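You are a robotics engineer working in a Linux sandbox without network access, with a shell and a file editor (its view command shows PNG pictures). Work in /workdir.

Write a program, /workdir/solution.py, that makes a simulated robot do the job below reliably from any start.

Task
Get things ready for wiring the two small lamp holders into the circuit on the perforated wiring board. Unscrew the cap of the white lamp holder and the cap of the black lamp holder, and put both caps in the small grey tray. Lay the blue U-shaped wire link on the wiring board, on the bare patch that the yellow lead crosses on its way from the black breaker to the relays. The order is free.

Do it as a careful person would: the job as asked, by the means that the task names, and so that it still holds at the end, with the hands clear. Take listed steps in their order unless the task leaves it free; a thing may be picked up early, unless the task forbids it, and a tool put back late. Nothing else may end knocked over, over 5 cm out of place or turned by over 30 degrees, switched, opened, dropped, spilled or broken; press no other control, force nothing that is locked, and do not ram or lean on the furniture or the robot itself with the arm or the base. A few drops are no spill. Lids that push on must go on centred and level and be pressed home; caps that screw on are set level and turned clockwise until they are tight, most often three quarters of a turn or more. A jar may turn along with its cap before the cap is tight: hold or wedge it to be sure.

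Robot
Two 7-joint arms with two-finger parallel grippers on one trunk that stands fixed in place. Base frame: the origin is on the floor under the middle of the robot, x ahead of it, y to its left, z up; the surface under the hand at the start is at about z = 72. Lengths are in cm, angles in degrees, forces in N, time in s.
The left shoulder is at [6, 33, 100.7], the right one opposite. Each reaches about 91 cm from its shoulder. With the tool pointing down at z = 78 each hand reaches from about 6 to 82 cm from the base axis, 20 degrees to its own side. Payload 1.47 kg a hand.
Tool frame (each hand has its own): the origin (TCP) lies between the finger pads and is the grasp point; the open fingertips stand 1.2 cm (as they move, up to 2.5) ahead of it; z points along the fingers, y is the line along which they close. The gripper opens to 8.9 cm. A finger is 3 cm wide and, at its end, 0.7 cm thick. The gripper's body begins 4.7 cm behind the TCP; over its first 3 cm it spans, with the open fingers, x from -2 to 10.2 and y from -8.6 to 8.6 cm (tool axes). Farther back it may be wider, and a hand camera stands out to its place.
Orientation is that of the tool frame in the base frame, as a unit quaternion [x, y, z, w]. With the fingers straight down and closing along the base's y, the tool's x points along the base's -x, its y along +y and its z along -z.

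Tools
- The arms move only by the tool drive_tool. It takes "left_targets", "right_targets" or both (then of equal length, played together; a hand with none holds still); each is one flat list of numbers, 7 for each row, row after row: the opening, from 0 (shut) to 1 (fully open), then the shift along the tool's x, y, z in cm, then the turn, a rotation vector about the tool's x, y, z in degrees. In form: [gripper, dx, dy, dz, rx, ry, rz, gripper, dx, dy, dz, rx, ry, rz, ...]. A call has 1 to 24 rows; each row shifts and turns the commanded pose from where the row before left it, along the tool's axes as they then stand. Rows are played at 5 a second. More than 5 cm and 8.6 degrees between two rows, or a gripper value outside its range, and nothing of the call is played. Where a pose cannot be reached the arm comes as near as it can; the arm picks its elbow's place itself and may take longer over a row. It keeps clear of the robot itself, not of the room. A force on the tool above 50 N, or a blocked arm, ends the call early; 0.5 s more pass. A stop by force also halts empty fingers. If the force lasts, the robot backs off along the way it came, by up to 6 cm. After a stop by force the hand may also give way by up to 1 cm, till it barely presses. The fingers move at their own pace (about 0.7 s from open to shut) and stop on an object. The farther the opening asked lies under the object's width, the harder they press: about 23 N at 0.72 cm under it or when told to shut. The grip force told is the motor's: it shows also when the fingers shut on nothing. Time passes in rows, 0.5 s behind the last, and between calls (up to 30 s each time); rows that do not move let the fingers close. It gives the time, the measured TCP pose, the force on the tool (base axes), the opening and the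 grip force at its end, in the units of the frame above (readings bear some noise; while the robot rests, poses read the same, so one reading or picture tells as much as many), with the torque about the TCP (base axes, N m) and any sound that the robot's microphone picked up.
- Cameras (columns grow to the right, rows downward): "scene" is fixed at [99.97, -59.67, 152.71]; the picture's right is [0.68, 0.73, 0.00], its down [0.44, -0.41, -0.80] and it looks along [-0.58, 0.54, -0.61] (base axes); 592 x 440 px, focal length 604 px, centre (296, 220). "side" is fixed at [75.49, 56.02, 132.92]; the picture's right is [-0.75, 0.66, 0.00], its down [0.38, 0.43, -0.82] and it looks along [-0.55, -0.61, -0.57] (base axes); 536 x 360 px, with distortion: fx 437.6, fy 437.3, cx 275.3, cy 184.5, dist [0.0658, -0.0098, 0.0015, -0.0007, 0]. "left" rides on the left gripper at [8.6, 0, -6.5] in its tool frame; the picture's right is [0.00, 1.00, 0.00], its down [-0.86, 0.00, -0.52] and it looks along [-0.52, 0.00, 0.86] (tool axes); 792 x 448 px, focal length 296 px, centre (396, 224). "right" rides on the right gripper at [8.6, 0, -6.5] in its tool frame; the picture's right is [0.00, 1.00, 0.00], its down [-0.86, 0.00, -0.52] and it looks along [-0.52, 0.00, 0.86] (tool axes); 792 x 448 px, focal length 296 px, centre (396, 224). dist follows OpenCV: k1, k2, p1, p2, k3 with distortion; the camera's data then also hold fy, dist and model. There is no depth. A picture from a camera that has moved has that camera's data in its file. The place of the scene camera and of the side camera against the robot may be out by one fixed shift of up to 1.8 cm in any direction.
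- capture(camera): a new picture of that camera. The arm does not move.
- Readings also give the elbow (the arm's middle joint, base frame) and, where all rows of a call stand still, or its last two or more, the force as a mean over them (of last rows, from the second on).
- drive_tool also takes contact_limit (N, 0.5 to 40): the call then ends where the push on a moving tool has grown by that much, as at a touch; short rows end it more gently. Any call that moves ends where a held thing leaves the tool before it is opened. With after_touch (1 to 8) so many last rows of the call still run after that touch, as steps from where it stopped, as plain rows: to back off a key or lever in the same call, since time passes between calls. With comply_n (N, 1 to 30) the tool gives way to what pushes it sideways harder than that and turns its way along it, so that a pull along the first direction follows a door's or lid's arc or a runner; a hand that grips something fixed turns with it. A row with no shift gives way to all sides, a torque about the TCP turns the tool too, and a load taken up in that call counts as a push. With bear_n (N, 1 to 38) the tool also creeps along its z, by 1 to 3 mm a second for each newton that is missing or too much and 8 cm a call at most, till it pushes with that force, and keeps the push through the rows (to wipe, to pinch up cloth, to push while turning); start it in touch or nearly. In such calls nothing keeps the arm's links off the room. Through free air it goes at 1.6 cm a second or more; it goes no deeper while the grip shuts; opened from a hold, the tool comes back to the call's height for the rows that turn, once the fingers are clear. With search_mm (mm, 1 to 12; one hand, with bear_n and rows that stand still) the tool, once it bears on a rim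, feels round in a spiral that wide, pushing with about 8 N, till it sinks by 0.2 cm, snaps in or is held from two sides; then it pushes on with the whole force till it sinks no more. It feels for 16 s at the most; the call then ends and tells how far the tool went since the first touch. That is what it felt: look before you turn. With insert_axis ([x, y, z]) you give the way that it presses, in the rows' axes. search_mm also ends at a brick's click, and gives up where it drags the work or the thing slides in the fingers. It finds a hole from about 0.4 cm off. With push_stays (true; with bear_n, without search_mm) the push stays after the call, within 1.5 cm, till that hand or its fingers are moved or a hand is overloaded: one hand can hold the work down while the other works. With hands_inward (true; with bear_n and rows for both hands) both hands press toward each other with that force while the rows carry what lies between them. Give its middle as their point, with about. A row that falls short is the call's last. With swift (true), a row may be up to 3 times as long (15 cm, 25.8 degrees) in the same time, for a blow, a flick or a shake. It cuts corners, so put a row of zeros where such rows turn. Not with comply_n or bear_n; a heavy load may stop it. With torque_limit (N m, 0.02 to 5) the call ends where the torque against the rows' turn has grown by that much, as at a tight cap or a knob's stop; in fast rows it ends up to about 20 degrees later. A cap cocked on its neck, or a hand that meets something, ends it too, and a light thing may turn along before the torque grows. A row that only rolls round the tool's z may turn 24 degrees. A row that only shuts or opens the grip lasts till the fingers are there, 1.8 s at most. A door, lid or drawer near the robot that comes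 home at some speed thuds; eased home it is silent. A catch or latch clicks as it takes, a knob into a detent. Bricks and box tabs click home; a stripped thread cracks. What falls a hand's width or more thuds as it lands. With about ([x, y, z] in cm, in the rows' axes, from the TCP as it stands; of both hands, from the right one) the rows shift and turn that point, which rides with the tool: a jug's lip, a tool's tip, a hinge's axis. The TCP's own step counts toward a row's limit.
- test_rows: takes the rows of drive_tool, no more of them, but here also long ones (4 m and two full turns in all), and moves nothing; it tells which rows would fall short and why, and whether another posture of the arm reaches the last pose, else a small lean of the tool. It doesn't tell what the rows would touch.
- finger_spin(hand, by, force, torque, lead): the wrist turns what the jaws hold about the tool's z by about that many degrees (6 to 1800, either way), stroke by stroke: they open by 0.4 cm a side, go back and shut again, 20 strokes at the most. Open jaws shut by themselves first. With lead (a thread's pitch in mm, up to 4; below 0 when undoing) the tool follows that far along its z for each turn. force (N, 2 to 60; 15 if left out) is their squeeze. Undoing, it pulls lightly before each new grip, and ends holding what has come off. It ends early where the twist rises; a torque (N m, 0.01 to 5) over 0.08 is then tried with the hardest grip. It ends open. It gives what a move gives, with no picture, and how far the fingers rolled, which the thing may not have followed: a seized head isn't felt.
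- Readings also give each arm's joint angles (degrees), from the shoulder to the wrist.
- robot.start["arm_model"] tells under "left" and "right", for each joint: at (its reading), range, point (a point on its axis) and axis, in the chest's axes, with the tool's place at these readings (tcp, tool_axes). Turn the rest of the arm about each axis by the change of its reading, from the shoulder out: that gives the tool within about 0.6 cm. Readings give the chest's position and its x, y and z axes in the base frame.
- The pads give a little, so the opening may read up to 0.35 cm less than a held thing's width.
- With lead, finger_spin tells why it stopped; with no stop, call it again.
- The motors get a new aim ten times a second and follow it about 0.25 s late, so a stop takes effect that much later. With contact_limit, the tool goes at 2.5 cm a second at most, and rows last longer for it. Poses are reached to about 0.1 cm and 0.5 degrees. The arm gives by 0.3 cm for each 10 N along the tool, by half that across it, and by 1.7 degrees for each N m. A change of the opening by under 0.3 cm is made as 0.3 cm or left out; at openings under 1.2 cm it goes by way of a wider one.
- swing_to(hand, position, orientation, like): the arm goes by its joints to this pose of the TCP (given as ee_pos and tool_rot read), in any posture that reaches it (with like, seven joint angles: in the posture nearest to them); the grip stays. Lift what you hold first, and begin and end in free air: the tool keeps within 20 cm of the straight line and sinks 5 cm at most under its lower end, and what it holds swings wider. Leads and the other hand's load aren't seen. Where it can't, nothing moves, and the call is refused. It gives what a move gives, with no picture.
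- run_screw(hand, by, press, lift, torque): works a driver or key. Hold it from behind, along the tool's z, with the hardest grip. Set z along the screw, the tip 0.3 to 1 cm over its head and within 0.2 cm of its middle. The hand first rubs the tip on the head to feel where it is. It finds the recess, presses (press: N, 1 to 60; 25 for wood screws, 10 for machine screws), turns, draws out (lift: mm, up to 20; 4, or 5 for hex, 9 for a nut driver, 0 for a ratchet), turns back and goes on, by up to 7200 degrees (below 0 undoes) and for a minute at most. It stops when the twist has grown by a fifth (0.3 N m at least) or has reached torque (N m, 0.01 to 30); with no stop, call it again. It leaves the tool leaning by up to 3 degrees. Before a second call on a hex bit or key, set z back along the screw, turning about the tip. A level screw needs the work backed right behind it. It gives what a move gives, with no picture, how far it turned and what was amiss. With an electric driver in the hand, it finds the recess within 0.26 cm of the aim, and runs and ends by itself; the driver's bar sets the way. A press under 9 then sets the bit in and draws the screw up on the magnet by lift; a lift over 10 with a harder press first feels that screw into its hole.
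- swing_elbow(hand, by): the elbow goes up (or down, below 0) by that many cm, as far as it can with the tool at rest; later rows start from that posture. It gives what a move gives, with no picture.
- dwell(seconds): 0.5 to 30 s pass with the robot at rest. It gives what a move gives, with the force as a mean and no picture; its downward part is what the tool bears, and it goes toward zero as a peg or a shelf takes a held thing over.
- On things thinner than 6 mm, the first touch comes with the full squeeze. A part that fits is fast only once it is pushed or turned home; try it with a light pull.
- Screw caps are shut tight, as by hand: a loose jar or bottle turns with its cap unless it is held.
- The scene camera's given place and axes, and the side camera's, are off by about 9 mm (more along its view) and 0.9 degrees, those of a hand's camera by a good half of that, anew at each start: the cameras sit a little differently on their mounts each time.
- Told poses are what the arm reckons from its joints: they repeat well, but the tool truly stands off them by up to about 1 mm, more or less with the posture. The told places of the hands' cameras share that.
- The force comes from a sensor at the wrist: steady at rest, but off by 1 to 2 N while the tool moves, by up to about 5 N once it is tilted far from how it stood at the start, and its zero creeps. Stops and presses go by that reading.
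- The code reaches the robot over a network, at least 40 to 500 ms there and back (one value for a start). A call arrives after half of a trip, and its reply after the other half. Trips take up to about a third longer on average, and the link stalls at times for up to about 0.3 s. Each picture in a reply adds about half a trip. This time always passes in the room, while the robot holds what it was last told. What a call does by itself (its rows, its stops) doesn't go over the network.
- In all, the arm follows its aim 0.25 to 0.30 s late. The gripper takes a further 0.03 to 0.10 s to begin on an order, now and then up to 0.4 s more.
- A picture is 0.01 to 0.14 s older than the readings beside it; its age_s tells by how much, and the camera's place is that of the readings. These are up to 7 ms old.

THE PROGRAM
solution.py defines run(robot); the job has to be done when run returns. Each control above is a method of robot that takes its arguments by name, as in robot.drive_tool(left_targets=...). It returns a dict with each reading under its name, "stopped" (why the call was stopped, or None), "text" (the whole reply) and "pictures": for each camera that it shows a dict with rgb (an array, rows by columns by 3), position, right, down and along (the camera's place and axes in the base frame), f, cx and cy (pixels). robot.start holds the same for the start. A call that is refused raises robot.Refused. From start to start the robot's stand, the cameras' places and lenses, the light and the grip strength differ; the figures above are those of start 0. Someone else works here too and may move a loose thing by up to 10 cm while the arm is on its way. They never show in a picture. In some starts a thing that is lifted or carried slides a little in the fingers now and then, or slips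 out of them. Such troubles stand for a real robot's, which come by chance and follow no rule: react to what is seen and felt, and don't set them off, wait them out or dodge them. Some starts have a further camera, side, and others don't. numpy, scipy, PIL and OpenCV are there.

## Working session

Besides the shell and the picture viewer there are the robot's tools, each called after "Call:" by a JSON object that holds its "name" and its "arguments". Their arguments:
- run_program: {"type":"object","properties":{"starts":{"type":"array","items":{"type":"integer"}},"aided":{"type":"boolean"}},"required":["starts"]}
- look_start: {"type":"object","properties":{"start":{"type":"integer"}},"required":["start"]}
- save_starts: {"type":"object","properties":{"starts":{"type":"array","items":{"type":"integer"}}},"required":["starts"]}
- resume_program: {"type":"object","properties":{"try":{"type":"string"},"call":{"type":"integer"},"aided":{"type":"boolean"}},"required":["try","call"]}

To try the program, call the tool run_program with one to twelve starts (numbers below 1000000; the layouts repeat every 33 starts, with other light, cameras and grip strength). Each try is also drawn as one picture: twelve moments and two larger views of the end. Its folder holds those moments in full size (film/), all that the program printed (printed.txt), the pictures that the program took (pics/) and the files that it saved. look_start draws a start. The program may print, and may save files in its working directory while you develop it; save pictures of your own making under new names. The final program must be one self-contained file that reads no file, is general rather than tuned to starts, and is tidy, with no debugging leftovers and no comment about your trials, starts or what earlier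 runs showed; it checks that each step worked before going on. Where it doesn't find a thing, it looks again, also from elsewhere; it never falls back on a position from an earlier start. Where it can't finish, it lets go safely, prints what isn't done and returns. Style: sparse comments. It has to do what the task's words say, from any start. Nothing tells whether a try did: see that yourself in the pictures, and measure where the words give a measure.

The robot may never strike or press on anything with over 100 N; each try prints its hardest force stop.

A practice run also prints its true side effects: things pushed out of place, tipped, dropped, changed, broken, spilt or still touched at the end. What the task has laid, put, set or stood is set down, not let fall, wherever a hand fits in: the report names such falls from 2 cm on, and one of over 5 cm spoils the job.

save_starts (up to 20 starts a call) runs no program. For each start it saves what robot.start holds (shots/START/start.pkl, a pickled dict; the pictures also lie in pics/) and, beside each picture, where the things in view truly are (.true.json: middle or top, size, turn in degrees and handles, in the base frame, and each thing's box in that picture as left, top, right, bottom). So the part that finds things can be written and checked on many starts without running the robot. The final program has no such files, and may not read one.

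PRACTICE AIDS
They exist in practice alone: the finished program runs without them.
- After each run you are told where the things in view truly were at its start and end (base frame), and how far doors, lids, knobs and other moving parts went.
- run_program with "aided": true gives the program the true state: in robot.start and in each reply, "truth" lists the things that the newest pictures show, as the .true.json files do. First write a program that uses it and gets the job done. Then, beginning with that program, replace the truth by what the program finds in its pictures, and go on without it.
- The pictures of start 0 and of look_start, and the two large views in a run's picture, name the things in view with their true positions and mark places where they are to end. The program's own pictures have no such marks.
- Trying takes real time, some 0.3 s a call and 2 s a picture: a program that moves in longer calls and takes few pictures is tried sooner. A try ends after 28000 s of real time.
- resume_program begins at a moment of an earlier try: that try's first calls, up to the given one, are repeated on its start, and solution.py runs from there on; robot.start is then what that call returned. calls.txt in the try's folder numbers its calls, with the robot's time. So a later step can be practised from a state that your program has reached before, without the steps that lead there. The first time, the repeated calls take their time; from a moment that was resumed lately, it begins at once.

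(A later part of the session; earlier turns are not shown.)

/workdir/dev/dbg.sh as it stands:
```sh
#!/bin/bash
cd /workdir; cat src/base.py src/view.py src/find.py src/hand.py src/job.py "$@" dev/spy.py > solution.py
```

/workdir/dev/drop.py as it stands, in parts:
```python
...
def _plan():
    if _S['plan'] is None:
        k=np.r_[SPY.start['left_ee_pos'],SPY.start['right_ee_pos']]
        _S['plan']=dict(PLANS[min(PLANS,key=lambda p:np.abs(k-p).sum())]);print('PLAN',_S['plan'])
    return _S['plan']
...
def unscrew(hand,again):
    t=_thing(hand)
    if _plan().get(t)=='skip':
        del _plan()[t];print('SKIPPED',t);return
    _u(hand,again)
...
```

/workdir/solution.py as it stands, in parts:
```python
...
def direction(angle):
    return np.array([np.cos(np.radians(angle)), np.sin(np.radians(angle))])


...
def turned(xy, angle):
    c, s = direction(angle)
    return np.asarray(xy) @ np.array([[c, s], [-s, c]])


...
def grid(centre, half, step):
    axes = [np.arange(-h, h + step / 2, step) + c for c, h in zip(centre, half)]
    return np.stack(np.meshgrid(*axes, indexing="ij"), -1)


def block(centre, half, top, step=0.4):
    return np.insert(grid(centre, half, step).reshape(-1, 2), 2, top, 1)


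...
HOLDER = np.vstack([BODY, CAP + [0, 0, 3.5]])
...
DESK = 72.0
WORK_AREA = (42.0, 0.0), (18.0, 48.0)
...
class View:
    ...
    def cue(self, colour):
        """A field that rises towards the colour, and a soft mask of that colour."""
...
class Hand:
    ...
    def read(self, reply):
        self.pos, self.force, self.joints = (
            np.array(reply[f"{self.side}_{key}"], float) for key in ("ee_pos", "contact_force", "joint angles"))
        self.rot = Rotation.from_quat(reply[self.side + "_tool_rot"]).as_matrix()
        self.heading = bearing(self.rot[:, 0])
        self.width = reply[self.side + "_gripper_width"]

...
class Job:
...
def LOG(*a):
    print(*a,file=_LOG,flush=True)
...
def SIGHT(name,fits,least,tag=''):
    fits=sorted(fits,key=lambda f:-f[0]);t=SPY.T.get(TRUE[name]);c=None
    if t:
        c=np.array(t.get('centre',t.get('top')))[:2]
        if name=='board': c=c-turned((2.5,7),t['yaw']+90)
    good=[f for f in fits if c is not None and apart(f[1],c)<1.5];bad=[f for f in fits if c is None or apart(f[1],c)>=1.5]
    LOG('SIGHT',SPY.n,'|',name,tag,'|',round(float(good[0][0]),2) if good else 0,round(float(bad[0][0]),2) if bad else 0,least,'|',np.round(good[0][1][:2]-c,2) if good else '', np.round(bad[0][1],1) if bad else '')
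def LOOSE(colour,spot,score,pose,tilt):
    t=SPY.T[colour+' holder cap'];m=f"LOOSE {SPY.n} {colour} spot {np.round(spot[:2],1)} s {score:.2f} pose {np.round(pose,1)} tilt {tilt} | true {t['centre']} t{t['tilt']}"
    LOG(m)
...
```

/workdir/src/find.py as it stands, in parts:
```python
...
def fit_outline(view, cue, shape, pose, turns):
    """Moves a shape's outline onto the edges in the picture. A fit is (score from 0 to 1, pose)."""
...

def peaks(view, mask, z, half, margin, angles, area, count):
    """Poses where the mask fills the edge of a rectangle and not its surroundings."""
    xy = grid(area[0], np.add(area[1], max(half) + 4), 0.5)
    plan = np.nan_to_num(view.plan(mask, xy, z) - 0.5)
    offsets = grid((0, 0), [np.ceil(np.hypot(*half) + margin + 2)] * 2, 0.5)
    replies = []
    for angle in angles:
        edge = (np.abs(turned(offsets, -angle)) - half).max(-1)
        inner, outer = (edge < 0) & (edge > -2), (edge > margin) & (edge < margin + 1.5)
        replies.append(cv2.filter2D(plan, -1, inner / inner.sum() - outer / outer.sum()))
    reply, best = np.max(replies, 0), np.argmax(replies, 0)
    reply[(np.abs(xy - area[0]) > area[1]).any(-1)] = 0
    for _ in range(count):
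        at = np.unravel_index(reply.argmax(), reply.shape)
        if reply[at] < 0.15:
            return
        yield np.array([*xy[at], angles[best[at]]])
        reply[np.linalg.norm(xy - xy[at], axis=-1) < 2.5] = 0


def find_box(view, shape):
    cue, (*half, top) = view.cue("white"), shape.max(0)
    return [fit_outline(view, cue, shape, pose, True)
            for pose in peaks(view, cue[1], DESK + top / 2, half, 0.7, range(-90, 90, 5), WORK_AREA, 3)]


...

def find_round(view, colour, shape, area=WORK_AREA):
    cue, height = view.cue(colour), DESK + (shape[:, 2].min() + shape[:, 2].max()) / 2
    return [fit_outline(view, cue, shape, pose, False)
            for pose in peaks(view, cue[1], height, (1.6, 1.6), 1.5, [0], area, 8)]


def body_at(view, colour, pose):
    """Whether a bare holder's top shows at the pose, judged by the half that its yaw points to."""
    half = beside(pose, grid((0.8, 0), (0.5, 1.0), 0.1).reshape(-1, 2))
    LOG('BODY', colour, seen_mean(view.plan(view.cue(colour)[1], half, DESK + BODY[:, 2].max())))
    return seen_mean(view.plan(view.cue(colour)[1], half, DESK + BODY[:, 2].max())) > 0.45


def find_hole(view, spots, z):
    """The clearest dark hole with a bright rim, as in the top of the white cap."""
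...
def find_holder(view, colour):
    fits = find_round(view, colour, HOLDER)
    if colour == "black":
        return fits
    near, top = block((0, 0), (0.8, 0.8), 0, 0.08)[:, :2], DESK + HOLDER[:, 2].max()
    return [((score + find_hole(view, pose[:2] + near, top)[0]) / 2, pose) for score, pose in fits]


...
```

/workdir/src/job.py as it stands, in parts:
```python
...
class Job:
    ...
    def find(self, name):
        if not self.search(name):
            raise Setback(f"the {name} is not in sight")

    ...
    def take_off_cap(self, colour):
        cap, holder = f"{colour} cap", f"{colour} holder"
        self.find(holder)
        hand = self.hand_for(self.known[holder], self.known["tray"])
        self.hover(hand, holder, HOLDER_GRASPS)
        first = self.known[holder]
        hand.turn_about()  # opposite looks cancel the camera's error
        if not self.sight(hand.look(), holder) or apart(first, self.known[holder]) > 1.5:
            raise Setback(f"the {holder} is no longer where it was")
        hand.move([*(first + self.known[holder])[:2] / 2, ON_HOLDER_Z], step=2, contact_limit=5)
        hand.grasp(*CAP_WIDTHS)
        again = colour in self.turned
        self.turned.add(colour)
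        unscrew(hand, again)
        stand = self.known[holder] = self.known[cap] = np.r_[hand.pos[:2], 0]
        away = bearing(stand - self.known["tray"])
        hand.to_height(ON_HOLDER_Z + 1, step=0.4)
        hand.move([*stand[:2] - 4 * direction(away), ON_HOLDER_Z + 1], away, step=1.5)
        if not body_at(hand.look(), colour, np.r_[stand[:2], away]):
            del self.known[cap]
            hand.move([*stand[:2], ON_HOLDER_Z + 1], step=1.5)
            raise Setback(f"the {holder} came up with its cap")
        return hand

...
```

```bash
cd /workdir && sed -n 255,345p runs/024_start9/log.txt | cut -c1-200
```

```text
   200 left [45.21, 5.01, 79.67] hd 52 w 3.4 F [0.0, 0.1, -0.2] Tz 0.0 j7 102.3 bh [44.9, 5.2, 73.7] y-88.0 t0 bc [45.2, 4.9, 78.3] y-165.0 t4
   201 left [45.2, 5.03, 79.63] hd 52 w 3.4 F [-0.1, 0.0, 0.0] Tz 0.0 j7 102.3 bh [44.9, 5.2, 73.7] y-88.0 t0 bc [45.2, 5.0, 78.2] y-165.0 t4
MOVED call 202 black holder cap [45.2, 5.0, 78.2]->[45.3, 4.6, 76.8] yaw -165.0->-157.0 tilt 0 L [45.2, 5.03, 79.63] R [30.02, -38.06, 103.09]
   202 left [45.2, 5.03, 79.63] hd 52 w 4.05 F [0.0, 0.0, 0.1] Tz 0.0 j7 102.3 bh [44.9, 5.2, 73.7] y-88.0 t0 bc [45.3, 4.6, 76.8] y-157.0 t0
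   203 left [45.28, 4.97, 79.88] hd 52 w 1.4 F [-0.1, 0.2, 4.2] Tz -0.01 j7 102.1 bh [44.9, 5.2, 73.7] y-88.0 t0 bc [45.1, 4.7, 76.8] y-159.0 t0
DROPPED 203 black at [45.28  4.97 79.88] -> {'name': 'black holder cap', 'centre': [45.1, 4.7, 76.8], 'size': [3.5, 3.3, 2.7], 'yaw': -159.0, 'tilt': 0, 'foot_top_z': [75.5, 78.2]}
STOP 204 stopped in row 3 (left hand): the force on the tool changed by as much as was asked; the c
   204 left [45.18, 5.03, 79.89] hd 52 w 1.4 F [-0.1, -0.2, 0.5] Tz 0.0 j7 102.1 bh [44.9, 5.2, 73.7] y-88.0 t0 bc [45.0, 4.8, 76.8] y-159.0 t0
   205 left [45.2, 5.07, 79.9] hd 52 w 2.37 F [0.0, 0.0, 0.2] Tz 0.0 j7 102.0 bh [44.9, 5.2, 73.7] y-88.0 t0 bc [45.0, 4.8, 76.8] y-159.0 t0
   206 left [45.16, 5.1, 88.05] hd 52 w 2.37 F [0.4, 0.0, 0.3] Tz 0.0 j7 94.1
   207 right [29.92, -38.0, 102.98] hd 0 w 8.88 F [-0.3, -0.1, 0.1] Tz 0.0 j7 24.7
   208 left [40.63, 17.92, 99.98] hd 0 w 8.88 F [-0.2, -0.3, 0.1] Tz 0.0 j7 14.0
   209 left [40.72, 18.01, 99.99] hd 0 w 8.88 F [0.0, 0.1, 0.2] Tz 0.0 j7 14.2
SIGHT 210 | tray  | 1.0 0.34 0.8 | [0.51 0.13] [33.8 18.1  0.4]
SIGHT 210 | board  | 0.45 0 0.7 | [0.19 0.45] 
SIGHT 210 | black holder  | 0.8 0 0.66 | [0.41 0.04] 
SIGHT 210 | white holder  | 0.73 0.13 0.66 | [ 0.57 -0.08] [51.2 -8.3  0. ]
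   211 right [30.09, -38.01, 102.95] hd 0 w 8.88 F [-0.2, -0.2, -0.1] Tz 0.0 j7 24.6
   212 left [36.48, 18.08, 88.01] hd 0 w 8.88 F [0.1, -0.1, 0.2] Tz 0.0 j7 14.3
   213 left [36.54, 18.19, 88.0] hd 0 w 8.88 F [0.0, 0.1, 0.2] Tz 0.0 j7 14.1
SIGHT 214 | tray  | 1.0 0.6 0.8 | [0.26 0.17] [40.4 18.2 -0.6]
   215 right [29.94, -38.0, 103.1] hd 0 w 8.88 F [-0.2, 0.1, 0.2] Tz 0.0 j7 24.8
   216 left [45.18, 5.08, 88.0] hd 0 w 8.88 F [-0.1, 0.0, 0.2] Tz 0.0 j7 42.0
   217 left [45.04, 5.01, 86.07] hd 0 w 8.88 F [-0.4, -0.4, 0.4] Tz 0.0 j7 44.2
   218 left [45.12, 5.11, 86.07] hd -164 w 8.88 F [-0.6, 0.3, 0.4] Tz 0.01 j7 -107.1
   220 left [45.07, 5.14, 86.02] hd -57 w 8.88 F [-0.1, 0.0, 0.2] Tz 0.0 j7 -10.7
   222 left [45.12, 5.12, 86.04] hd 74 w 8.88 F [0.0, -0.1, 0.2] Tz 0.0 j7 115.6
LOOSE 223 black spot [45.1  5.1] s 0.23 pose [ 43.4   3.1 180. ] tilt 138 | true [45.0, 4.8, 76.8] t0
   224 right [30.09, -37.99, 102.97] hd 0 w 8.88 F [-0.2, -0.2, 0.2] Tz 0.0 j7 24.6
   225 left [45.1, 5.09, 87.96] hd 74 w 8.88 F [0.1, 0.2, 0.2] Tz 0.0 j7 114.1
   226 left [47.3, 5.23, 100.02] hd 0 w 8.88 F [-0.1, 0.1, 0.0] Tz 0.0 j7 36.2
   227 left [47.3, 5.21, 100.02] hd 0 w 8.88 F [-0.3, 0.1, 0.2] Tz 0.0 j7 36.4
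SIGHT 228 | tray  | 1.0 0.29 0.8 | [ 0.63 -0.02] [ 48.2 -17.7 -90.4]
SIGHT 228 | board  | 0.61 0 0.7 | [0.36 0.32] 
SIGHT 228 | black holder  | 0.83 0 0.66 | [ 0.46 -0.04] 
SIGHT 228 | white holder  | 0.5 0.04 0.66 | [ 0.6  -0.16] [54.5 40.2  0. ]
   229 right [29.92, -38.01, 103.0] hd 0 w 8.88 F [-0.3, -0.3, 0.2] Tz 0.01 j7 24.8
   230 left [47.33, 5.13, 99.92] hd 0 w 8.88 F [0.0, -0.2, 0.3] Tz 0.01 j7 36.5
SIGHT 231 | tray  | 1.0 0.29 0.8 | [ 0.64 -0.02] [ 48.3 -17.7 -90.4]
SIGHT 231 | board  | 0.62 0.32 0.7 | [0.39 0.34] [ 44.4 -25.4  -0.4]
SIGHT 231 | black holder  | 0.83 0 0.66 | [ 0.47 -0.02] 
SIGHT 231 | white holder  | 0.5 0.04 0.66 | [ 0.62 -0.18] [54.6 40.   0. ]
   232 right [30.08, -38.01, 102.98] hd 0 w 8.88 F [-0.2, -0.2, -0.1] Tz 0.01 j7 24.8
   233 left [45.41, 5.12, 88.06] hd 0 w 6.48 F [-0.3, 0.1, 0.2] Tz 0.0 j7 40.8
   234 left [45.39, 5.17, 81.96] hd 0 w 6.48 F [-0.2, -0.3, 0.5] Tz 0.0 j7 46.1 bh [44.9, 5.2, 73.7] y-88.0 t0 bc [45.0, 4.8, 76.8] y-159.0 t0
SIGHT 235 | black holder  | 0.83 0 0.66 | [ 0.29 -0.1 ] 
   236 left [45.2, 5.16, 82.0] hd 0 w 6.48 F [0.0, -0.3, 0.4] Tz 0.0 j7 45.7 bh [44.9, 5.2, 73.7] y-88.0 t0 bc [45.0, 4.8, 76.8] y-159.0 t0
   237 left [45.17, 5.1, 82.09] hd -160 w 6.48 F [-0.5, 0.0, 0.2] Tz -0.01 j7 -98.9 bh [44.9, 5.2, 73.7] y-88.0 t0 bc [45.0, 4.8, 76.8] y-159.0 t0
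SIGHT 238 | black holder  | 0.74 0 0.66 | [ 0.1  -0.33] 
   239 left [45.06, 4.98, 78.62] hd -160 w 6.48 F [-0.1, 0.0, 0.5] Tz 0.0 j7 -95.4 bh [44.9, 5.2, 73.7] y-88.0 t0 bc [45.0, 4.8, 76.8] y-159.0 t0
   240 left [45.09, 5.01, 78.62] hd -160 w 3.36 F [-0.1, -0.1, 0.2] Tz 0.0 j7 -95.8 bh [44.9, 5.2, 73.7] y-88.0 t0 bc [45.0, 5.0, 76.8] y-160.0 t0
AXIS black lamp holder left [ 0.19 -0.19]
   241 left [45.09, 5.01, 78.62] hd -160 w 5.04 F [-0.1, -0.1, 0.2] Tz 0.0 j7 -95.8 bh [44.9, 5.2, 73.7] y-88.0 t0 bc [45.0, 5.0, 76.8] y-160.0 t0
   242 left [45.08, 5.1, 80.24] hd -160 w 5.04 F [0.0, 0.3, 0.0] Tz 0.0 j7 -96.9 bh [44.9, 5.2, 73.7] y-88.0 t0 bc [45.0, 5.0, 76.8] y-160.0 t0
   243 left [45.09, 5.05, 80.28] hd -138 w 5.04 F [-0.2, -0.1, 0.3] Tz 0.0 j7 -78.1 bh [44.9, 5.2, 73.7] y-88.0 t0 bc [45.0, 5.0, 76.8] y-160.0 t0
   244 left [45.11, 5.01, 80.15] hd -138 w 5.04 F [-0.1, -0.2, 0.3] Tz 0.0 j7 -78.1 bh [44.9, 5.2, 73.7] y-88.0 t0 bc [45.0, 5.0, 76.8] y-160.0 t0
   245 left [45.1, 5.01, 80.16] hd -138 w 1.44 F [0.0, 0.0, 0.4] Tz 0.0 j7 -78.1 bh [44.9, 5.2, 73.7] y-88.0 t0 bc [45.0, 5.0, 76.8] y-160.0 t0
   246 left [45.1, 5.01, 80.15] hd -138 w 1.44 F [0.1, 0.1, 15.0] Tz 0.0 j7 -77.9 bh [44.9, 5.2, 73.7] y-88.0 t0 bc [45.1, 4.9, 76.8] y-160.0 t0
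   247 left [45.12, 4.91, 80.13] hd -173 w 1.44 F [-0.3, 0.3, 14.9] Tz -0.01 j7 -108.6 bh [44.9, 5.2, 73.7] y-88.0 t0 bc [45.1, 4.9, 76.8] y166.0 t0
   248 left [45.04, 4.94, 79.87] hd -173 w 1.44 F [2.7, -1.0, 29.5] Tz -0.01 j7 -108.2 bh [44.9, 5.2, 73.7] y-88.0 t0 bc [45.0, 4.9, 76.8] y166.0 t0
   249 left [45.02, 4.93, 79.87] hd -173 w 1.44 F [0.1, 0.4, 37.4] Tz 0.0 j7 -108.2 bh [44.9, 5.2, 73.7] y-88.0 t0 bc [45.0, 4.9, 76.8] y165.0 t0
   250 left [45.16, 5.13, 79.85] hd -144 w 1.44 F [0.3, 4.2, 38.3] Tz -0.05 j7 -81.7 bh [44.9, 5.2, 73.7] y-88.0 t0 bc [45.1, 5.1, 76.8] y-166.0 t0
   251 left [45.15, 5.14, 79.85] hd -143 w 1.44 F [1.1, -2.7, 19.0] Tz 0.0 j7 -82.0 bh [44.9, 5.2, 73.7] y-88.0 t0 bc [45.1, 5.1, 76.8] y-166.0 t0
   252 left [45.15, 5.13, 79.85] hd -143 w 1.44 F [-0.8, 0.9, 24.5] Tz 0.0 j7 -82.0 bh [44.9, 5.2, 73.7] y-88.0 t0 bc [45.1, 5.1, 76.8] y-166.0 t0
   253 left [45.16, 5.12, 79.85] hd -143 w 1.44 F [-0.1, 0.3, 22.3] Tz 0.0 j7 -82.0 bh [44.9, 5.2, 73.7] y-88.0 t0 bc [45.1, 5.0, 76.8] y-166.0 t0
   254 left [45.33, 5.33, 79.86] hd -101 w 1.44 F [2.1, 3.2, 21.8] Tz -0.05 j7 -45.4 bh [44.9, 5.2, 73.7] y-88.0 t0 bc [45.4, 5.2, 76.8] y-124.0 t0
   255 left [45.3, 5.3, 79.86] hd -101 w 1.44 F [0.8, 0.8, 21.7] Tz 0.0 j7 -45.5 bh [44.9, 5.2, 73.7] y-88.0 t0 bc [45.3, 5.2, 76.8] y-124.0 t0
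   256 left [45.4, 5.5, 79.84] hd -59 w 1.44 F [1.7, 1.9, 21.2] Tz -0.05 j7 -8.1 bh [44.9, 5.2, 73.7] y-87.0 t0 bc [45.5, 5.4, 76.8] y-82.0 t0
   257 left [45.39, 5.48, 79.84] hd -59 w 1.44 F [-0.7, 1.0, 23.3] Tz -0.01 j7 -8.2 bh [44.9, 5.2, 73.7] y-87.0 t0 bc [45.5, 5.4, 76.8] y-82.0 t0
   258 left [45.57, 5.75, 79.85] hd -17 w 1.44 F [2.0, 5.4, 22.5] Tz -0.08 j7 30.0 bh [44.9, 5.2, 73.7] y-85.0 t0 bc [45.7, 5.7, 76.8] y-40.0 t0
   259 left [45.54, 5.72, 79.85] hd -17 w 1.44 F [1.1, -0.8, 19.5] Tz 0.0 j7 29.8 bh [44.9, 5.2, 73.7] y-85.0 t0 bc [45.6, 5.7, 76.8] y-40.0 t0
   260 left [45.53, 5.7, 79.85] hd -17 w 1.44 F [0.4, 0.3, 23.3] Tz -0.01 j7 29.8 bh [44.9, 5.2, 73.7] y-85.0 t0 bc [45.6, 5.6, 76.8] y-40.0 t0
   261 left [45.71, 6.04, 79.85] hd 25 w 1.44 F [1.9, 5.9, 23.4] Tz -0.09 j7 68.9 bh [44.9, 5.2, 73.7] y-85.0 t0 bc [45.8, 6.0, 76.8] y2.0 t0
   262 left [45.68, 5.99, 79.85] hd 25 w 1.44 F [0.5, 0.4, 22.8] Tz 0.0 j7 68.6 bh [44.9, 5.2, 73.7] y-85.0 t0 bc [45.8, 6.0, 76.8] y2.0 t0
   263 left [45.83, 6.32, 79.86] hd 67 w 1.44 F [2.0, 4.7, 22.2] Tz -0.07 j7 107.3 bh [44.9, 5.2, 73.7] y-84.0 t0 bc [45.9, 6.4, 76.8] y44.0 t0
   264 left [45.79, 6.27, 79.86] hd 67 w 1.44 F [-0.2, 0.6, 3.2] Tz 0.01 j7 106.9 bh [44.9, 5.2, 73.7] y-84.0 t0 bc [45.8, 6.3, 76.8] y44.0 t0
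MOVED call 265 black holder cap [45.8, 6.3, 76.8]->[48.4, 11.0, 73.6] yaw 44.0->-19.0 tilt 97 L [45.71, 6.33, 79.65] R [30.04, -38.0, 102.98]
   265 left [45.71, 6.33, 79.65] hd 67 w 5.0 F [0.1, 0.1, 0.2] Tz 0.01 j7 106.9 bh [44.9, 5.2, 73.7] y-84.0 t0
   266 left [45.61, 6.3, 80.27] hd 67 w 5.0 F [-0.1, 0.2, 0.1] Tz 0.0 j7 106.7 bh [44.9, 5.2, 73.7] y-84.0 t0
   267 left [45.71, 6.34, 80.29] hd -148 w 5.0 F [-0.1, 0.1, 0.5] Tz 0.0 j7 -90.6 bh [44.9, 5.2, 73.7] y-84.0 t0
   268 left [45.05, 4.97, 80.28] hd -148 w 5.0 F [-0.1, 0.1, 0.3] Tz 0.0 j7 -88.3 bh [44.9, 5.2, 73.7] y-84.0 t0
   269 left [45.03, 4.97, 80.29] hd -148 w 0.0 F [-0.1, 0.1, 0.5] Tz 0.0 j7 -88.4 bh [44.9, 5.2, 73.7] y-84.0 t0
   270 left [45.03, 4.97, 80.29] hd -148 w 0.99 F [0.0, 0.1, 0.4] Tz 0.0 j7 -88.4 bh [44.9, 5.2, 73.7] y-84.0 t0
   271 left [45.14, 5.0, 88.06] hd -148 w 0.99 F [0.3, -0.1, 0.4] Tz 0.0 j7 -97.4
   272 right [29.94, -37.99, 102.99] hd 0 w 8.88 F [-0.2, -0.2, 0.2] Tz 0.01 j7 24.8
   273 left [40.52, 17.89, 100.03] hd 0 w 8.88 F [-0.3, 0.0, 0.4] Tz -0.01 j7 -2.8
   274 left [40.7, 18.07, 99.99] hd 0 w 8.88 F [0.0, -0.1, 0.3] Tz 0.0 j7 -3.1
SIGHT 275 | tray  | 1.0 0.47 0.8 | [0.5  0.16] [ 41.3 -17.6 -90.5]
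SIGHT 275 | board  | 0.43 0 0.7 | [0.17 0.43] 
SIGHT 275 | black holder  | 0 0.2 0.66 |  [45.4  7.2  0. ]
SIGHT 275 | white holder  | 0.71 0.27 0.66 | [ 0.56 -0.08] [49.4 -7.7  0. ]
```

```bash
cd /workdir && cp src/job.py old/job_v7.py && python3 - <<'E'
s=open('src/job.py').read()
old='''        again = colour in self.turned
        self.turned.add(colour)
        unscrew(hand, again)
'''
new='''        if cap not in self.known:  # one that has dropped back on its holder is first tried with a plain lift
            again = colour in self.turned
            self.turned.add(colour)
            unscrew(hand, again)
'''
assert old in s
open('src/job.py','w').write(s.replace(old,new))
s=open('src/find.py').read()
old=s[s.index("def find_round("):s.index("def body_at(")]
s=s.replace(old,'')
s=s.replace('''    fits = find_round(view, colour, HOLDER)
    if colour == "black":
        return fits
    near, top = block((0, 0), (0.8, 0.8), 0, 0.08)[:, :2], DESK + HOLDER[:, 2].max()
    return [((score + find_hole(view, pose[:2] + near, top)[0]) / 2, pose) for score, pose in fits]
''','''    cue, height = view.cue(colour), HOLDER[:, 2].max()
    fits = [fit_outline(view, cue, HOLDER, pose, False)
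            for pose in peaks(view, cue[1], DESK + height / 2, (1.6, 1.6), 1.5, [0], 8)]
    if colour == "black":
        return fits
    near = block((0, 0), (0.8, 0.8), 0, 0.08)[:, :2]
    return [((score + find_hole(view, pose[:2] + near, DESK + height)[0]) / 2, pose) for score, pose in fits]
''')
s=s.replace("def peaks(view, mask, z, half, margin, angles, area, count):","def peaks(view, mask, z, half, margin, angles, count):")
s=s.replace("    xy = grid(area[0], np.add(area[1], max(half) + 4), 0.5)\n","    middle, extent = WORK_AREA\n    xy = grid(middle, np.add(extent, max(half) + 4), 0.5)\n")
s=s.replace("reply[(np.abs(xy - area[0]) > area[1]).any(-1)] = 0","reply[(np.abs(xy - middle) > extent).any(-1)] = 0")
s=s.replace("range(-90, 90, 5), WORK_AREA, 3)]","range(-90, 90, 5), 3)]")
open('src/find.py','w').write(s)
E
grep -n "area\|find_round" src/*.py; cat dev/mkdrop.py; python3 dev/mkdrop.py "{9:dict(black=[0],white=[0]),13:dict(black=[0],white=[0,0],shift=1),14:dict(black=[0,0],white=[0],link=[0]),15:dict(black=[1.0],white=[1.5],shift=1)}" && dev/dbg.sh dev/drop.py && python3 -c "import ast;ast.parse(open('/workdir/solution.py').read())" && head -c 600 dev/drop.py
```

```text
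src/find.py:170:    for (*_, width, height, area), middle in zip(stats, middles):
src/find.py:171:        if not (25 < area < 400 and 10 < max(width, height) < 45):
import pickle,sys
# start: {thing: distance carried before the drop | 'skip'}
plan=eval(sys.argv[1])
keys={}
for s in plan:
    d=pickle.load(open(f'/workdir/shots/{s}/start.pkl','rb'));keys[tuple(d['left_ee_pos'])+tuple(d['right_ee_pos'])]=plan[s]
open('/workdir/dev/drop.py','w').write(f'''

PLANS={keys!r}
_S=dict(plan=None,gone=0.0,lifted=False)
def _plan():
    if _S['plan'] is None:
        k=np.r_[SPY.start['left_ee_pos'],SPY.start['right_ee_pos']]
        _S['plan']=dict(PLANS[min(PLANS,key=lambda p:np.abs(k-p).sum())]);print('PLAN',_S['plan'])
    return _S['plan']
def _thing(hand):
    names=dict(black='black holder cap',white='white holder cap',link='blue wire link')
    return min(names,key=lambda k:np.linalg.norm(hand.pos-SPY.T[names[k]]['centre']) if names[k] in SPY.T else 99)
_move=Hand.move
def move(self,pos,heading=None,step=4.0,**o):
    if not self.holding: _S['gone']=0.0
    else:
        t=_thing(self);L=_plan().get(t);far=apart(pos,self.pos)
        d=L[0] if isinstance(L,list) and L and SPY.T.get(t+' holder cap',dict(tilt=0))['tilt']<30 and not self.lean else None
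        if isinstance(d,(int,float)) and far>0.3:
            if _S['gone']+far>d:
                f=(d-_S['gone'])/far;L.pop(0)
                _move(self,self.pos+(np.array(pos)-self.pos)*f,None if heading is None else self.heading+self.turn_to(np.array(pos),heading)*f,step)
                self.grip(self.width+0.7);self.grip(0);LOG('DROPPED',SPY.n,t,'at',self.pos,'->',SPY.T[dict(black='black holder cap',white='white holder cap',link='blue wire link')[t]])
                raise Setback('harness drop')
            _S['gone']+=far
    _move(self,pos,heading,step,**o)
Hand.move=move
_u=unscrew
def unscrew(hand,again):
    t=_thing(hand)
    if _plan().get(t)=='skip':
        del _plan()[t];print('SKIPPED',t);return
    _u(hand,again)
''')


PLANS={(48.29, 36.44, 102.57, 44.88, -11.33, 101.9): {'black': [0], 'white': [0]}, (42.74, 17.78, 102.28, 42.64, -17.94, 107.91): {'black': [0], 'white': [0, 0], 'shift': 1}, (45.78, 20.47, 104.47, 46.39, -18.89, 101.03): {'black': [0, 0], 'white': [0], 'link': [0]}, (40.53, 22.34, 103.74, 57.69, -8.48, 103.83): {'black': [1.0], 'white': [1.5], 'shift': 1}}
_S=dict(plan=None,gone=0.0,lifted=False)
def _plan():
    if _S['plan'] is None:
        k=np.r_[SPY.start['left_ee_pos'],SPY.start['right_ee_pos']]
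        _S['plan']=dict(PLANS[min(PLANS,key=lambda p:np.abs(k-p).sum())]);print('PLAN',_S
```

```bash
cd /workdir && cat > dev/shift.py <<'E'
_rng=np.random.default_rng(7);_done=set()
def _shift(job,name,key):
    if _plan().get('shift') and key not in _done:
        _done.add(key);job.known[name]=job.known[name]+[*_rng.uniform(6,10)*direction(_rng.uniform(0,360)),_rng.uniform(-20,20)];LOG('SHIFT',name,job.known[name])
_hover=Job.hover
def hover(self,hand,name,options):
    _shift(self,name,name);_hover(self,hand,name,options)
Job.hover=hover
_take=Job.take_off_cap
def take(self,colour):
    h=_take(self,colour);_shift(self,'tray',colour);return h
Job.take_off_cap=take
E
dev/dbg.sh dev/drop.py dev/shift.py && python3 -c "import ast;ast.parse(open('/workdir/solution.py').read())" && echo ok
```

```text
ok
```

Call:
{"name": "run_program", "arguments": {"starts": [9,13,14,15], "aided": true}}

```text
start 9: the program ran to its end; ended at 933 s after 616 calls; force stops 0; side effects: none; picture: runs/025_start9/film.png
truly, at the start (base frame, cm): blue wire link middle [32.3, 8.0, 72.1], turned 0.0 degrees; free corner of the practice board top [46.5, -15.0, 73.6], turned -90.0 degrees; white lamp holder middle [40.0, 30.0, 73.7], turned -90.0 degrees; black lamp holder middle [45.0, 5.0, 73.7], turned -90.0 degrees; first relay dial cover middle [49.3, -20.3, 81.4], turned to -0.0 degrees (shut 0.0, open 110.0); first relay current dial middle [49.5, -20.3, 81.1], turned to 0.0 degrees (shut 0.0, open 126.0); first relay test button middle [49.5, -21.7, 81.4], slid to -0.0 (shut 0.0, open 0.2); feed lead relay end middle [47.0, -20.0, 79.6], turned -3.0 degrees; first relay reset button middle [48.9, -22.9, 81.2], slid to -0.0 (shut 0.0, open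 0.2); second relay dial cover middle [49.1, -25.0, 81.4], turned to -0.0 degrees (shut 0.0, open 110.0); yellow feed lead middle [42.0, -13.6, 77.0]; second relay current dial middle [49.2, -25.1, 81.1], turned to 63.0 degrees (shut 0.0, open 126.0); second relay test button middle [49.3, -26.4, 81.4], slid to -0.0 (shut 0.0, open 0.2); breaker lever middle [38.1, -14.4, 76.9], turned to -22.0 degrees (shut -22.0, open 22.0); second relay reset button middle [48.7, -27.6, 81.2], slid to -0.0 (shut 0.0, open 0.2); breaker rear line screw middle [38.8, -11.8, 75.1], turned to 0.0 degrees (shut 0.0, open 540.0)
truly, at the end (base frame, cm): blue wire link middle [48.8, -14.0, 73.7], turned 92.0 degrees; free corner of the practice board top [46.5, -15.0, 73.6], turned -90.0 degrees; white lamp holder middle [40.2, 30.3, 73.7], turned -159.0 degrees; black lamp holder middle [45.2, 5.5, 73.7], turned 16.0 degrees; second relay reset button middle [48.7, -27.6, 81.2], slid to -0.0 (shut 0.0, open 0.2); second relay test button middle [49.3, -26.4, 81.4], slid to -0.0 (shut 0.0, open 0.2); second relay dial cover middle [49.1, -25.0, 81.4], turned to -0.0 degrees (shut 0.0, open 110.0); second relay current dial middle [49.2, -25.1, 81.1], turned to 63.0 degrees (shut 0.0, open 126.0); green rocker switch middle [38.1, -23.7, 75.4], turned to -8.0 degrees (shut -8.0, open 8.0); first relay reset button middle [48.9, -22.9, 81.2], slid to -0.0 (shut 0.0, open 0.2); first relay test button middle [49.5, -21.7, 81.4], slid to -0.0 (shut 0.0, open 0.2); feed lead relay end middle [47.0, -20.0, 79.6], turned -3.0 degrees; first relay dial cover middle [49.3, -20.3, 81.4], turned to -0.0 degrees (shut 0.0, open 110.0); first relay current dial middle [49.5, -20.3, 81.1], turned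 to 0.0 degrees (shut 0.0, open 126.0); white charging cable middle [50.1, 39.9, 74.9]; red switch lead middle [39.3, -20.9, 74.2]
truly, parts that move: first relay dial cover turns from 0 (shut) to 110 (open) degrees: -0 at the start, -0 to -0 on the way, -0 at the end; first relay current dial turns from 0 (shut) to 126 (open) degrees: 0 at the start, 0 to 0 on the way, 0 at the end; first relay test button slides from 0 (shut) to 2 (open) mm: -0 at the start, -0 to -0 on the way, -0 at the end; first relay reset button slides from 0 (shut) to 2 (open) mm: -0 at the start, -0 to -0 on the way, -0 at the end; second relay dial cover turns from 0 (shut) to 110 (open) degrees: -0 at the start, -0 to -0 on the way, -0 at the end; second relay current dial turns from 0 (shut) to 126 (open) degrees: 63 at the start, 63 to 63 on the way, 63 at the end; second relay test button slides from 0 (shut) to 2 (open) mm: -0 at the start, -0 to -0 on the way, -0 at the end; breaker lever turns from -22 (shut) to 22 (open) degrees: -22 at the start, -22 to -22 on the way, -22 at the end
PLAN {'black': [0], 'white': [0]}
Setback: stopped in row 9 (right hand): the held thing left the tool; the commanded pose is now the measured one
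Setback: harness drop
Setback: the black holder came up with its cap
Setback: harness drop
Setback: the white holder came up with its cap
Done.

start 13: the program ran to its end; ended at 1090 s after 706 calls; force stops 0; side effects: none; picture: runs/025_start13/film.png
truly, at the start (base frame, cm): blue wire link middle [32.3, -2.0, 72.1], turned 0.0 degrees; free corner of the practice board top [46.5, -25.0, 73.6], turned -90.0 degrees; white lamp holder middle [40.0, 20.0, 73.7], turned -90.0 degrees; black lamp holder middle [45.0, -5.0, 73.7], turned -90.0 degrees; white holder cap middle [40.0, 20.0, 76.8], turned -90.0 degrees; first relay dial cover middle [49.3, -30.3, 81.4], turned to -0.0 degrees (shut 0.0, open 110.0); first relay test button middle [49.5, -31.7, 81.4], slid to -0.0 (shut 0.0, open 0.2); narrow yellow wire link middle [43.1, 10.0, 72.5], turned 56.0 degrees; white charging cable middle [50.1, 29.9, 74.9]; feed lead relay end middle [47.0, -30.0, 79.6], turned -3.0 degrees; narrow black wire link middle [38.0, 10.2, 72.5], turned 33.0 degrees; first relay reset button middle [48.9, -32.9, 81.2], slid to -0.0 (shut 0.0, open 0.2); yellow feed lead middle [42.0, -23.7, 77.0]; grey link tray middle [38.0, 8.0, 73.1], turned 0.0 degrees; charging cable plug middle [50.8, 11.1, 72.3], turned -78.0 degrees; breaker lever middle [38.1, -24.4, 76.9], turned to -22.0 degrees (shut -22.0, open 22.0)
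truly, at the end (base frame, cm): blue wire link middle [48.5, -24.1, 73.7], turned 92.0 degrees; free corner of the practice board top [46.5, -25.0, 73.6], turned -90.0 degrees; white lamp holder middle [40.4, 19.4, 73.7], turned 161.0 degrees; black lamp holder middle [45.1, -5.3, 73.7], turned 58.0 degrees; second relay reset button middle [48.6, -37.6, 81.2], slid to -0.0 (shut 0.0, open 0.2); second relay test button middle [49.3, -36.4, 81.4], slid to -0.0 (shut 0.0, open 0.2); second relay dial cover middle [49.1, -35.0, 81.4], turned to -0.0 degrees (shut 0.0, open 110.0); green rocker switch middle [38.1, -33.7, 75.4], turned to -8.0 degrees (shut -8.0, open 8.0); first relay reset button middle [48.9, -32.9, 81.2], slid to -0.0 (shut 0.0, open 0.2); first relay test button middle [49.5, -31.7, 81.4], slid to -0.0 (shut 0.0, open 0.2); first relay dial cover middle [49.3, -30.3, 81.4], turned to -0.0 degrees (shut 0.0, open 110.0); breaker lever middle [38.1, -24.4, 76.9], turned to -22.0 degrees (shut -22.0, open 22.0); breaker front load screw middle [37.4, -27.6, 75.1], turned to 0.0 degrees (shut 0.0, open 540.0); red switch lead end middle [37.4, -28.4, 74.5], turned 91.0 degrees; breaker rear load screw middle [38.9, -27.6, 75.1], turned to 0.0 degrees (shut 0.0, open 540.0); red switch lead middle [39.3, -30.9, 74.2]
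truly, parts that move: first relay dial cover turns from 0 (shut) to 110 (open) degrees: -0 at the start, -0 to -0 on the way, -0 at the end; first relay test button slides from 0 (shut) to 2 (open) mm: -0 at the start, -0 to -0 on the way, -0 at the end; first relay reset button slides from 0 (shut) to 2 (open) mm: -0 at the start, -0 to -0 on the way, -0 at the end; breaker lever turns from -22 (shut) to 22 (open) degrees: -22 at the start, -22 to -22 on the way, -22 at the end; second relay reset button slides from 0 (shut) to 2 (open) mm: -0 at the start, -0 to -0 on the way, -0 at the end; second relay dial cover turns from 0 (shut) to 110 (open) degrees: -0 at the start, -0 to -0 on the way, -0 at the end; second relay test button slides from 0 (shut) to 2 (open) mm: -0 at the start, -0 to -0 on the way, -0 at the end; green rocker switch turns from -8 (shut) to 8 (open) degrees: -8 at the start, -8 to -8 on the way, -8 at the end
PLAN {'black': [0], 'white': [0, 0], 'shift': 1}
Setback: stopped in row 9 (right hand): the held thing left the tool; the commanded pose is now the measured one
Setback: harness drop
Setback: the black holder came up with its cap
Setback: harness drop
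Setback: harness drop
Setback: the white holder came up with its cap
Setback: stopped in row 11 (left hand): the held thing left the tool; the commanded pose is now the measured one
Done.

start 14: the program ran to its end; ended at 1170 s after 671 calls; force stops 0; side effects: none; picture: runs/025_start14/film.png
truly, at the start (base frame, cm): blue wire link middle [32.3, 3.0, 72.1], turned 0.0 degrees; free corner of the practice board top [46.5, -20.0, 73.6], turned -90.0 degrees; white lamp holder middle [40.0, 25.0, 73.7], turned -90.0 degrees; black lamp holder middle [45.0, 0.0, 73.7], turned -90.0 degrees; first relay dial cover middle [49.3, -25.3, 81.4], turned to -0.0 degrees (shut 0.0, open 110.0); first relay current dial middle [49.5, -25.4, 81.1], turned to 0.0 degrees (shut 0.0, open 126.0); first relay test button middle [49.5, -26.7, 81.4], slid to -0.0 (shut 0.0, open 0.2); first relay reset button middle [48.9, -27.9, 81.2], slid to -0.0 (shut 0.0, open 0.2); feed lead relay end middle [47.0, -25.0, 79.6], turned -3.0 degrees; second relay dial cover middle [49.1, -30.0, 81.4], turned to -0.0 degrees (shut 0.0, open 110.0); second relay current dial middle [49.2, -30.1, 81.1], turned to 63.0 degrees (shut 0.0, open 126.0); second relay test button middle [49.3, -31.4, 81.4], slid to -0.0 (shut 0.0, open 0.2); second relay reset button middle [48.6, -32.6, 81.2], slid to -0.0 (shut 0.0, open 0.2); yellow feed lead middle [42.0, -18.7, 77.0]; breaker lever middle [38.1, -19.4, 76.9], turned to -22.0 degrees (shut -22.0, open 22.0); breaker rear line screw middle [38.8, -16.8, 75.1], turned to 0.0 degrees (shut 0.0, open 540.0)
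truly, at the end (base frame, cm): blue wire link middle [48.4, -18.6, 73.7], turned 91.0 degrees; free corner of the practice board top [46.5, -20.0, 73.6], turned -90.0 degrees; white lamp holder middle [40.4, 24.5, 73.7], turned 155.0 degrees; black lamp holder middle [44.6, 0.1, 73.7], turned 26.0 degrees; second relay reset button middle [48.6, -32.6, 81.2], slid to -0.0 (shut 0.0, open 0.2); second relay test button middle [49.3, -31.4, 81.4], slid to -0.0 (shut 0.0, open 0.2); green rocker switch middle [38.1, -28.7, 75.4], turned to -8.0 degrees (shut -8.0, open 8.0); first relay test button middle [49.5, -26.7, 81.4], slid to -0.0 (shut 0.0, open 0.2); first relay dial cover middle [49.3, -25.3, 81.4], turned to -0.0 degrees (shut 0.0, open 110.0); red switch lead middle [39.3, -25.9, 74.2]; red switch lead end middle [37.4, -23.4, 74.5], turned 91.0 degrees; breaker lever middle [38.1, -19.4, 76.9], turned to -22.0 degrees (shut -22.0, open 22.0); wiring practice board middle [44.0, -27.0, 76.6], turned -90.0 degrees; yellow feed lead middle [42.0, -18.7, 77.0]; white charging cable middle [50.1, 34.9, 74.9]; white charger middle [54.0, 46.9, 77.1], turned -77.0 degrees
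truly, parts that move: first relay dial cover turns from 0 (shut) to 110 (open) degrees: -0 at the start, -0 to -0 on the way, -0 at the end; first relay current dial turns from 0 (shut) to 126 (open) degrees: 0 at the start, 0 to 0 on the way, 0 at the end; first relay test button slides from 0 (shut) to 2 (open) mm: -0 at the start, -0 to -0 on the way, -0 at the end; first relay reset button slides from 0 (shut) to 2 (open) mm: -0 at the start, -0 to -0 on the way, -0 at the end; second relay dial cover turns from 0 (shut) to 110 (open) degrees: -0 at the start, -0 to -0 on the way, -0 at the end; second relay current dial turns from 0 (shut) to 126 (open) degrees: 63 at the start, 63 to 63 on the way, 63 at the end; second relay test button slides from 0 (shut) to 2 (open) mm: -0 at the start, -0 to -0 on the way, -0 at the end; second relay reset button slides from 0 (shut) to 2 (open) mm: -0 at the start, -0 to -0 on the way, -0 at the end
PLAN {'black': [0, 0], 'white': [0], 'link': [0]}
Setback: harness drop
Setback: harness drop
Setback: harness drop
Setback: the black holder came up with its cap
Setback: harness drop
Setback: the white holder came up with its cap
Done.

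start 15: the program ran to its end; ended at 748 s after 496 calls; force stops 0; side effects: none; picture: runs/025_start15/film.png
truly, at the start (base frame, cm): blue wire link middle [32.3, 8.0, 72.1], turned 0.0 degrees; free corner of the practice board top [46.5, -15.0, 73.6], turned -90.0 degrees; white lamp holder middle [40.0, 30.0, 73.7], turned -90.0 degrees; black lamp holder middle [45.0, 5.0, 73.7], turned -90.0 degrees; first relay dial cover middle [49.3, -20.3, 81.4], turned to -0.0 degrees (shut 0.0, open 110.0); first relay current dial middle [49.5, -20.4, 81.1], turned to 0.0 degrees (shut 0.0, open 126.0); first relay test button middle [49.5, -21.7, 81.4], slid to -0.0 (shut 0.0, open 0.2); first relay first upper screw middle [47.8, -20.0, 80.3], turned to 0.0 degrees (shut 0.0, open 540.0); first relay reset button middle [48.9, -22.9, 81.2], slid to -0.0 (shut 0.0, open 0.2); white holder cap middle [40.0, 30.0, 76.8], turned -90.0 degrees; first relay second upper screw middle [47.8, -21.1, 80.3], turned to 540.0 degrees (shut 0.0, open 540.0); feed lead relay end middle [47.0, -20.0, 79.6], turned -3.0 degrees; first relay third upper screw middle [47.7, -22.1, 80.3], turned to 540.0 degrees (shut 0.0, open 540.0); second relay dial cover middle [49.1, -25.0, 81.4], turned to -0.0 degrees (shut 0.0, open 110.0); second relay current dial middle [49.2, -25.1, 81.1], turned to 63.0 degrees (shut 0.0, open 126.0); first relay fourth upper screw middle [47.7, -23.2, 80.3], turned to 0.0 degrees (shut 0.0, open 540.0)
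truly, at the end (base frame, cm): blue wire link middle [48.5, -14.0, 73.7], turned 89.0 degrees; free corner of the practice board top [46.5, -15.0, 73.6], turned -90.0 degrees; white lamp holder middle [40.1, 30.1, 73.7], turned -86.0 degrees; black lamp holder middle [45.1, 4.9, 73.7], turned -85.0 degrees; green rocker switch middle [38.1, -23.7, 75.4], turned to -8.0 degrees (shut -8.0, open 8.0); white charging cable middle [50.1, 39.9, 74.9]; red switch lead middle [39.3, -20.9, 74.2]; red switch lead end middle [37.4, -18.4, 74.5], turned 91.0 degrees; narrow red wire link middle [32.9, 20.4, 72.5], turned 10.0 degrees; breaker lever middle [38.1, -14.4, 76.9], turned to -22.0 degrees (shut -22.0, open 22.0); wiring practice board middle [44.0, -22.0, 76.6], turned -90.0 degrees; narrow black wire link middle [38.0, 20.2, 72.5], turned 33.0 degrees; white holder cap middle [32.1, 17.0, 73.9], turned -96.0 degrees; black holder cap middle [40.4, 18.3, 73.7], turned -64.0 degrees; grey link tray middle [38.0, 18.0, 73.1], turned 0.0 degrees; yellow feed lead middle [42.0, -13.7, 77.0]
truly, parts that move: first relay dial cover turns from 0 (shut) to 110 (open) degrees: -0 at the start, -0 to -0 on the way, -0 at the end; first relay current dial turns from 0 (shut) to 126 (open) degrees: 0 at the start, 0 to 0 on the way, 0 at the end; first relay test button slides from 0 (shut) to 2 (open) mm: -0 at the start, -0 to -0 on the way, -0 at the end; first relay first upper screw turns from 0 (shut) to 540 (open) degrees: 0 at the start, 0 to 0 on the way, 0 at the end; first relay reset button slides from 0 (shut) to 2 (open) mm: -0 at the start, -0 to -0 on the way, -0 at the end; first relay second upper screw turns from 0 (shut) to 540 (open) degrees: 540 at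 the start, 540 to 540 on the way, 540 at the end; first relay third upper screw turns from 0 (shut) to 540 (open) degrees: 540 at the start, 540 to 540 on the way, 540 at the end; second relay dial cover turns from 0 (shut) to 110 (open) degrees: -0 at the start, -0 to -0 on the way, -0 at the end
PLAN {'black': [1.0], 'white': [1.5], 'shift': 1}
Setback: harness drop
Setback: the white holder is no longer where it was
Setback: harness drop
Done.
```

```bash
cd /workdir && grep -n "LOOSE\|MOVED\|STOP.*left the" runs/025_start13/log.txt | tail -8 | cut -c1-200; cat > dev/build.sh <<'E'
#!/bin/bash
cd /workdir; cat src/base.py src/view.py src/find.py src/hand.py src/job.py | grep -v '^ *\(LOG\|SIGHT\|LOOSE\)(' | sed 's/quality, error = climb/_, error = climb/' > solution.py
python3 - <<'P'
import ast,re
s=open('/workdir/solution.py').read();t=ast.parse(s)
names=[n.name for n in ast.walk(t) if isinstance(n,(ast.FunctionDef,ast.ClassDef))]+[x.id for n in t.body if isinstance(n,ast.Assign) for g in n.targets for x in ast.walk(g) if isinstance(x,ast.Name)]
print('unused:',[n for n in names if len(re.findall(r'\b'+n+r'\b',s))<2])
for f in ast.walk(t):
    if isinstance(f,ast.FunctionDef):
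        loads={x.id for x in ast.walk(f) if isinstance(x,ast.Name) and isinstance(x.ctx,ast.Load)}
        st={x.id for x in ast.walk(f) if isinstance(x,ast.Name) and isinstance(x.ctx,ast.Store)}|{a.arg for a in f.args.args}
        if st-loads-{'_','self'}: print(f.name,st-loads-{'_','self'})
print('long:',[i+1 for i,l in enumerate(s.splitlines()) if len(l)>120],'lines',len(s.splitlines()))
P
E
chmod +x dev/build.sh; dev/build.sh; grep -n "truth\|LOG\|SIGHT\|LOOSE\|open(" solution.py; awk 'length>120{print NR": "$0}' solution.py
```

```text
549:LOOSE 466 white spot [40.  19.8] s 0.43 pose [44.3  9.5 40. ] tilt 122 | true [40.1, 19.8, 77.1] t0
575:MOVED call 486 white lamp holder [40.1, 19.8, 74.7]->[40.1, 19.9, 73.7] yaw -87.0->-84.0 tilt 0 L [40.12, 19.68, 79.68] R [29.99, -38.06, 103.08]
576:MOVED call 486 white holder cap [40.1, 19.7, 78.2]->[40.1, 19.9, 77.1] yaw -135.0->-132.0 tilt 0 L [40.12, 19.68, 79.68] R [29.99, -38.06, 103.08]
601:LOOSE 507 white spot [40.1 19.7] s 0.46 pose [44.1  9.8 40. ] tilt 122 | true [40.2, 19.7, 77.1] t0
740:MOVED call 631 white holder cap [39.7, 15.4, 77.7]->[35.2, 11.2, 73.8] yaw 7.0->-58.0 tilt 3 L [34.37, 9.92, 79.65] R [30.03, -37.98, 103.05]
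741:MOVED call 631 narrow red wire link [33.0, 10.2, 72.5]->[32.2, 9.9, 72.6] yaw 9.0->9.0 tilt 5 L [34.37, 9.92, 79.65] R [30.03, -37.98, 103.05]
742:STOP 631 stopped in row 11 (left hand): the held thing left the tool; the commanded pose is now the
769:LOOSE 653 white spot [34.4  9.9] s 0.84 pose [35.2 11.1  0. ] tilt 0 | true [35.2, 11.2, 73.8] t3
unused: ['run']
long: [364, 454, 666] lines 865
364:         return [(score, (x, y), *rest) for (score, x, y), rest in zip(means, RESTS[colour]) if apart((x, y), holder) > 2.8]
454:                            for back, outer in ((-0.15, 0.9), (1.0, 1.6), (3.3, 2.3), (4.8, 2.9)) for y in (-0.2, outer)])
666:             drawback += sum(apart(xy, at) < 0.8 and abs(wrap(heading - way, 180)) < 10 for at, way in self.failed_grasps)
```

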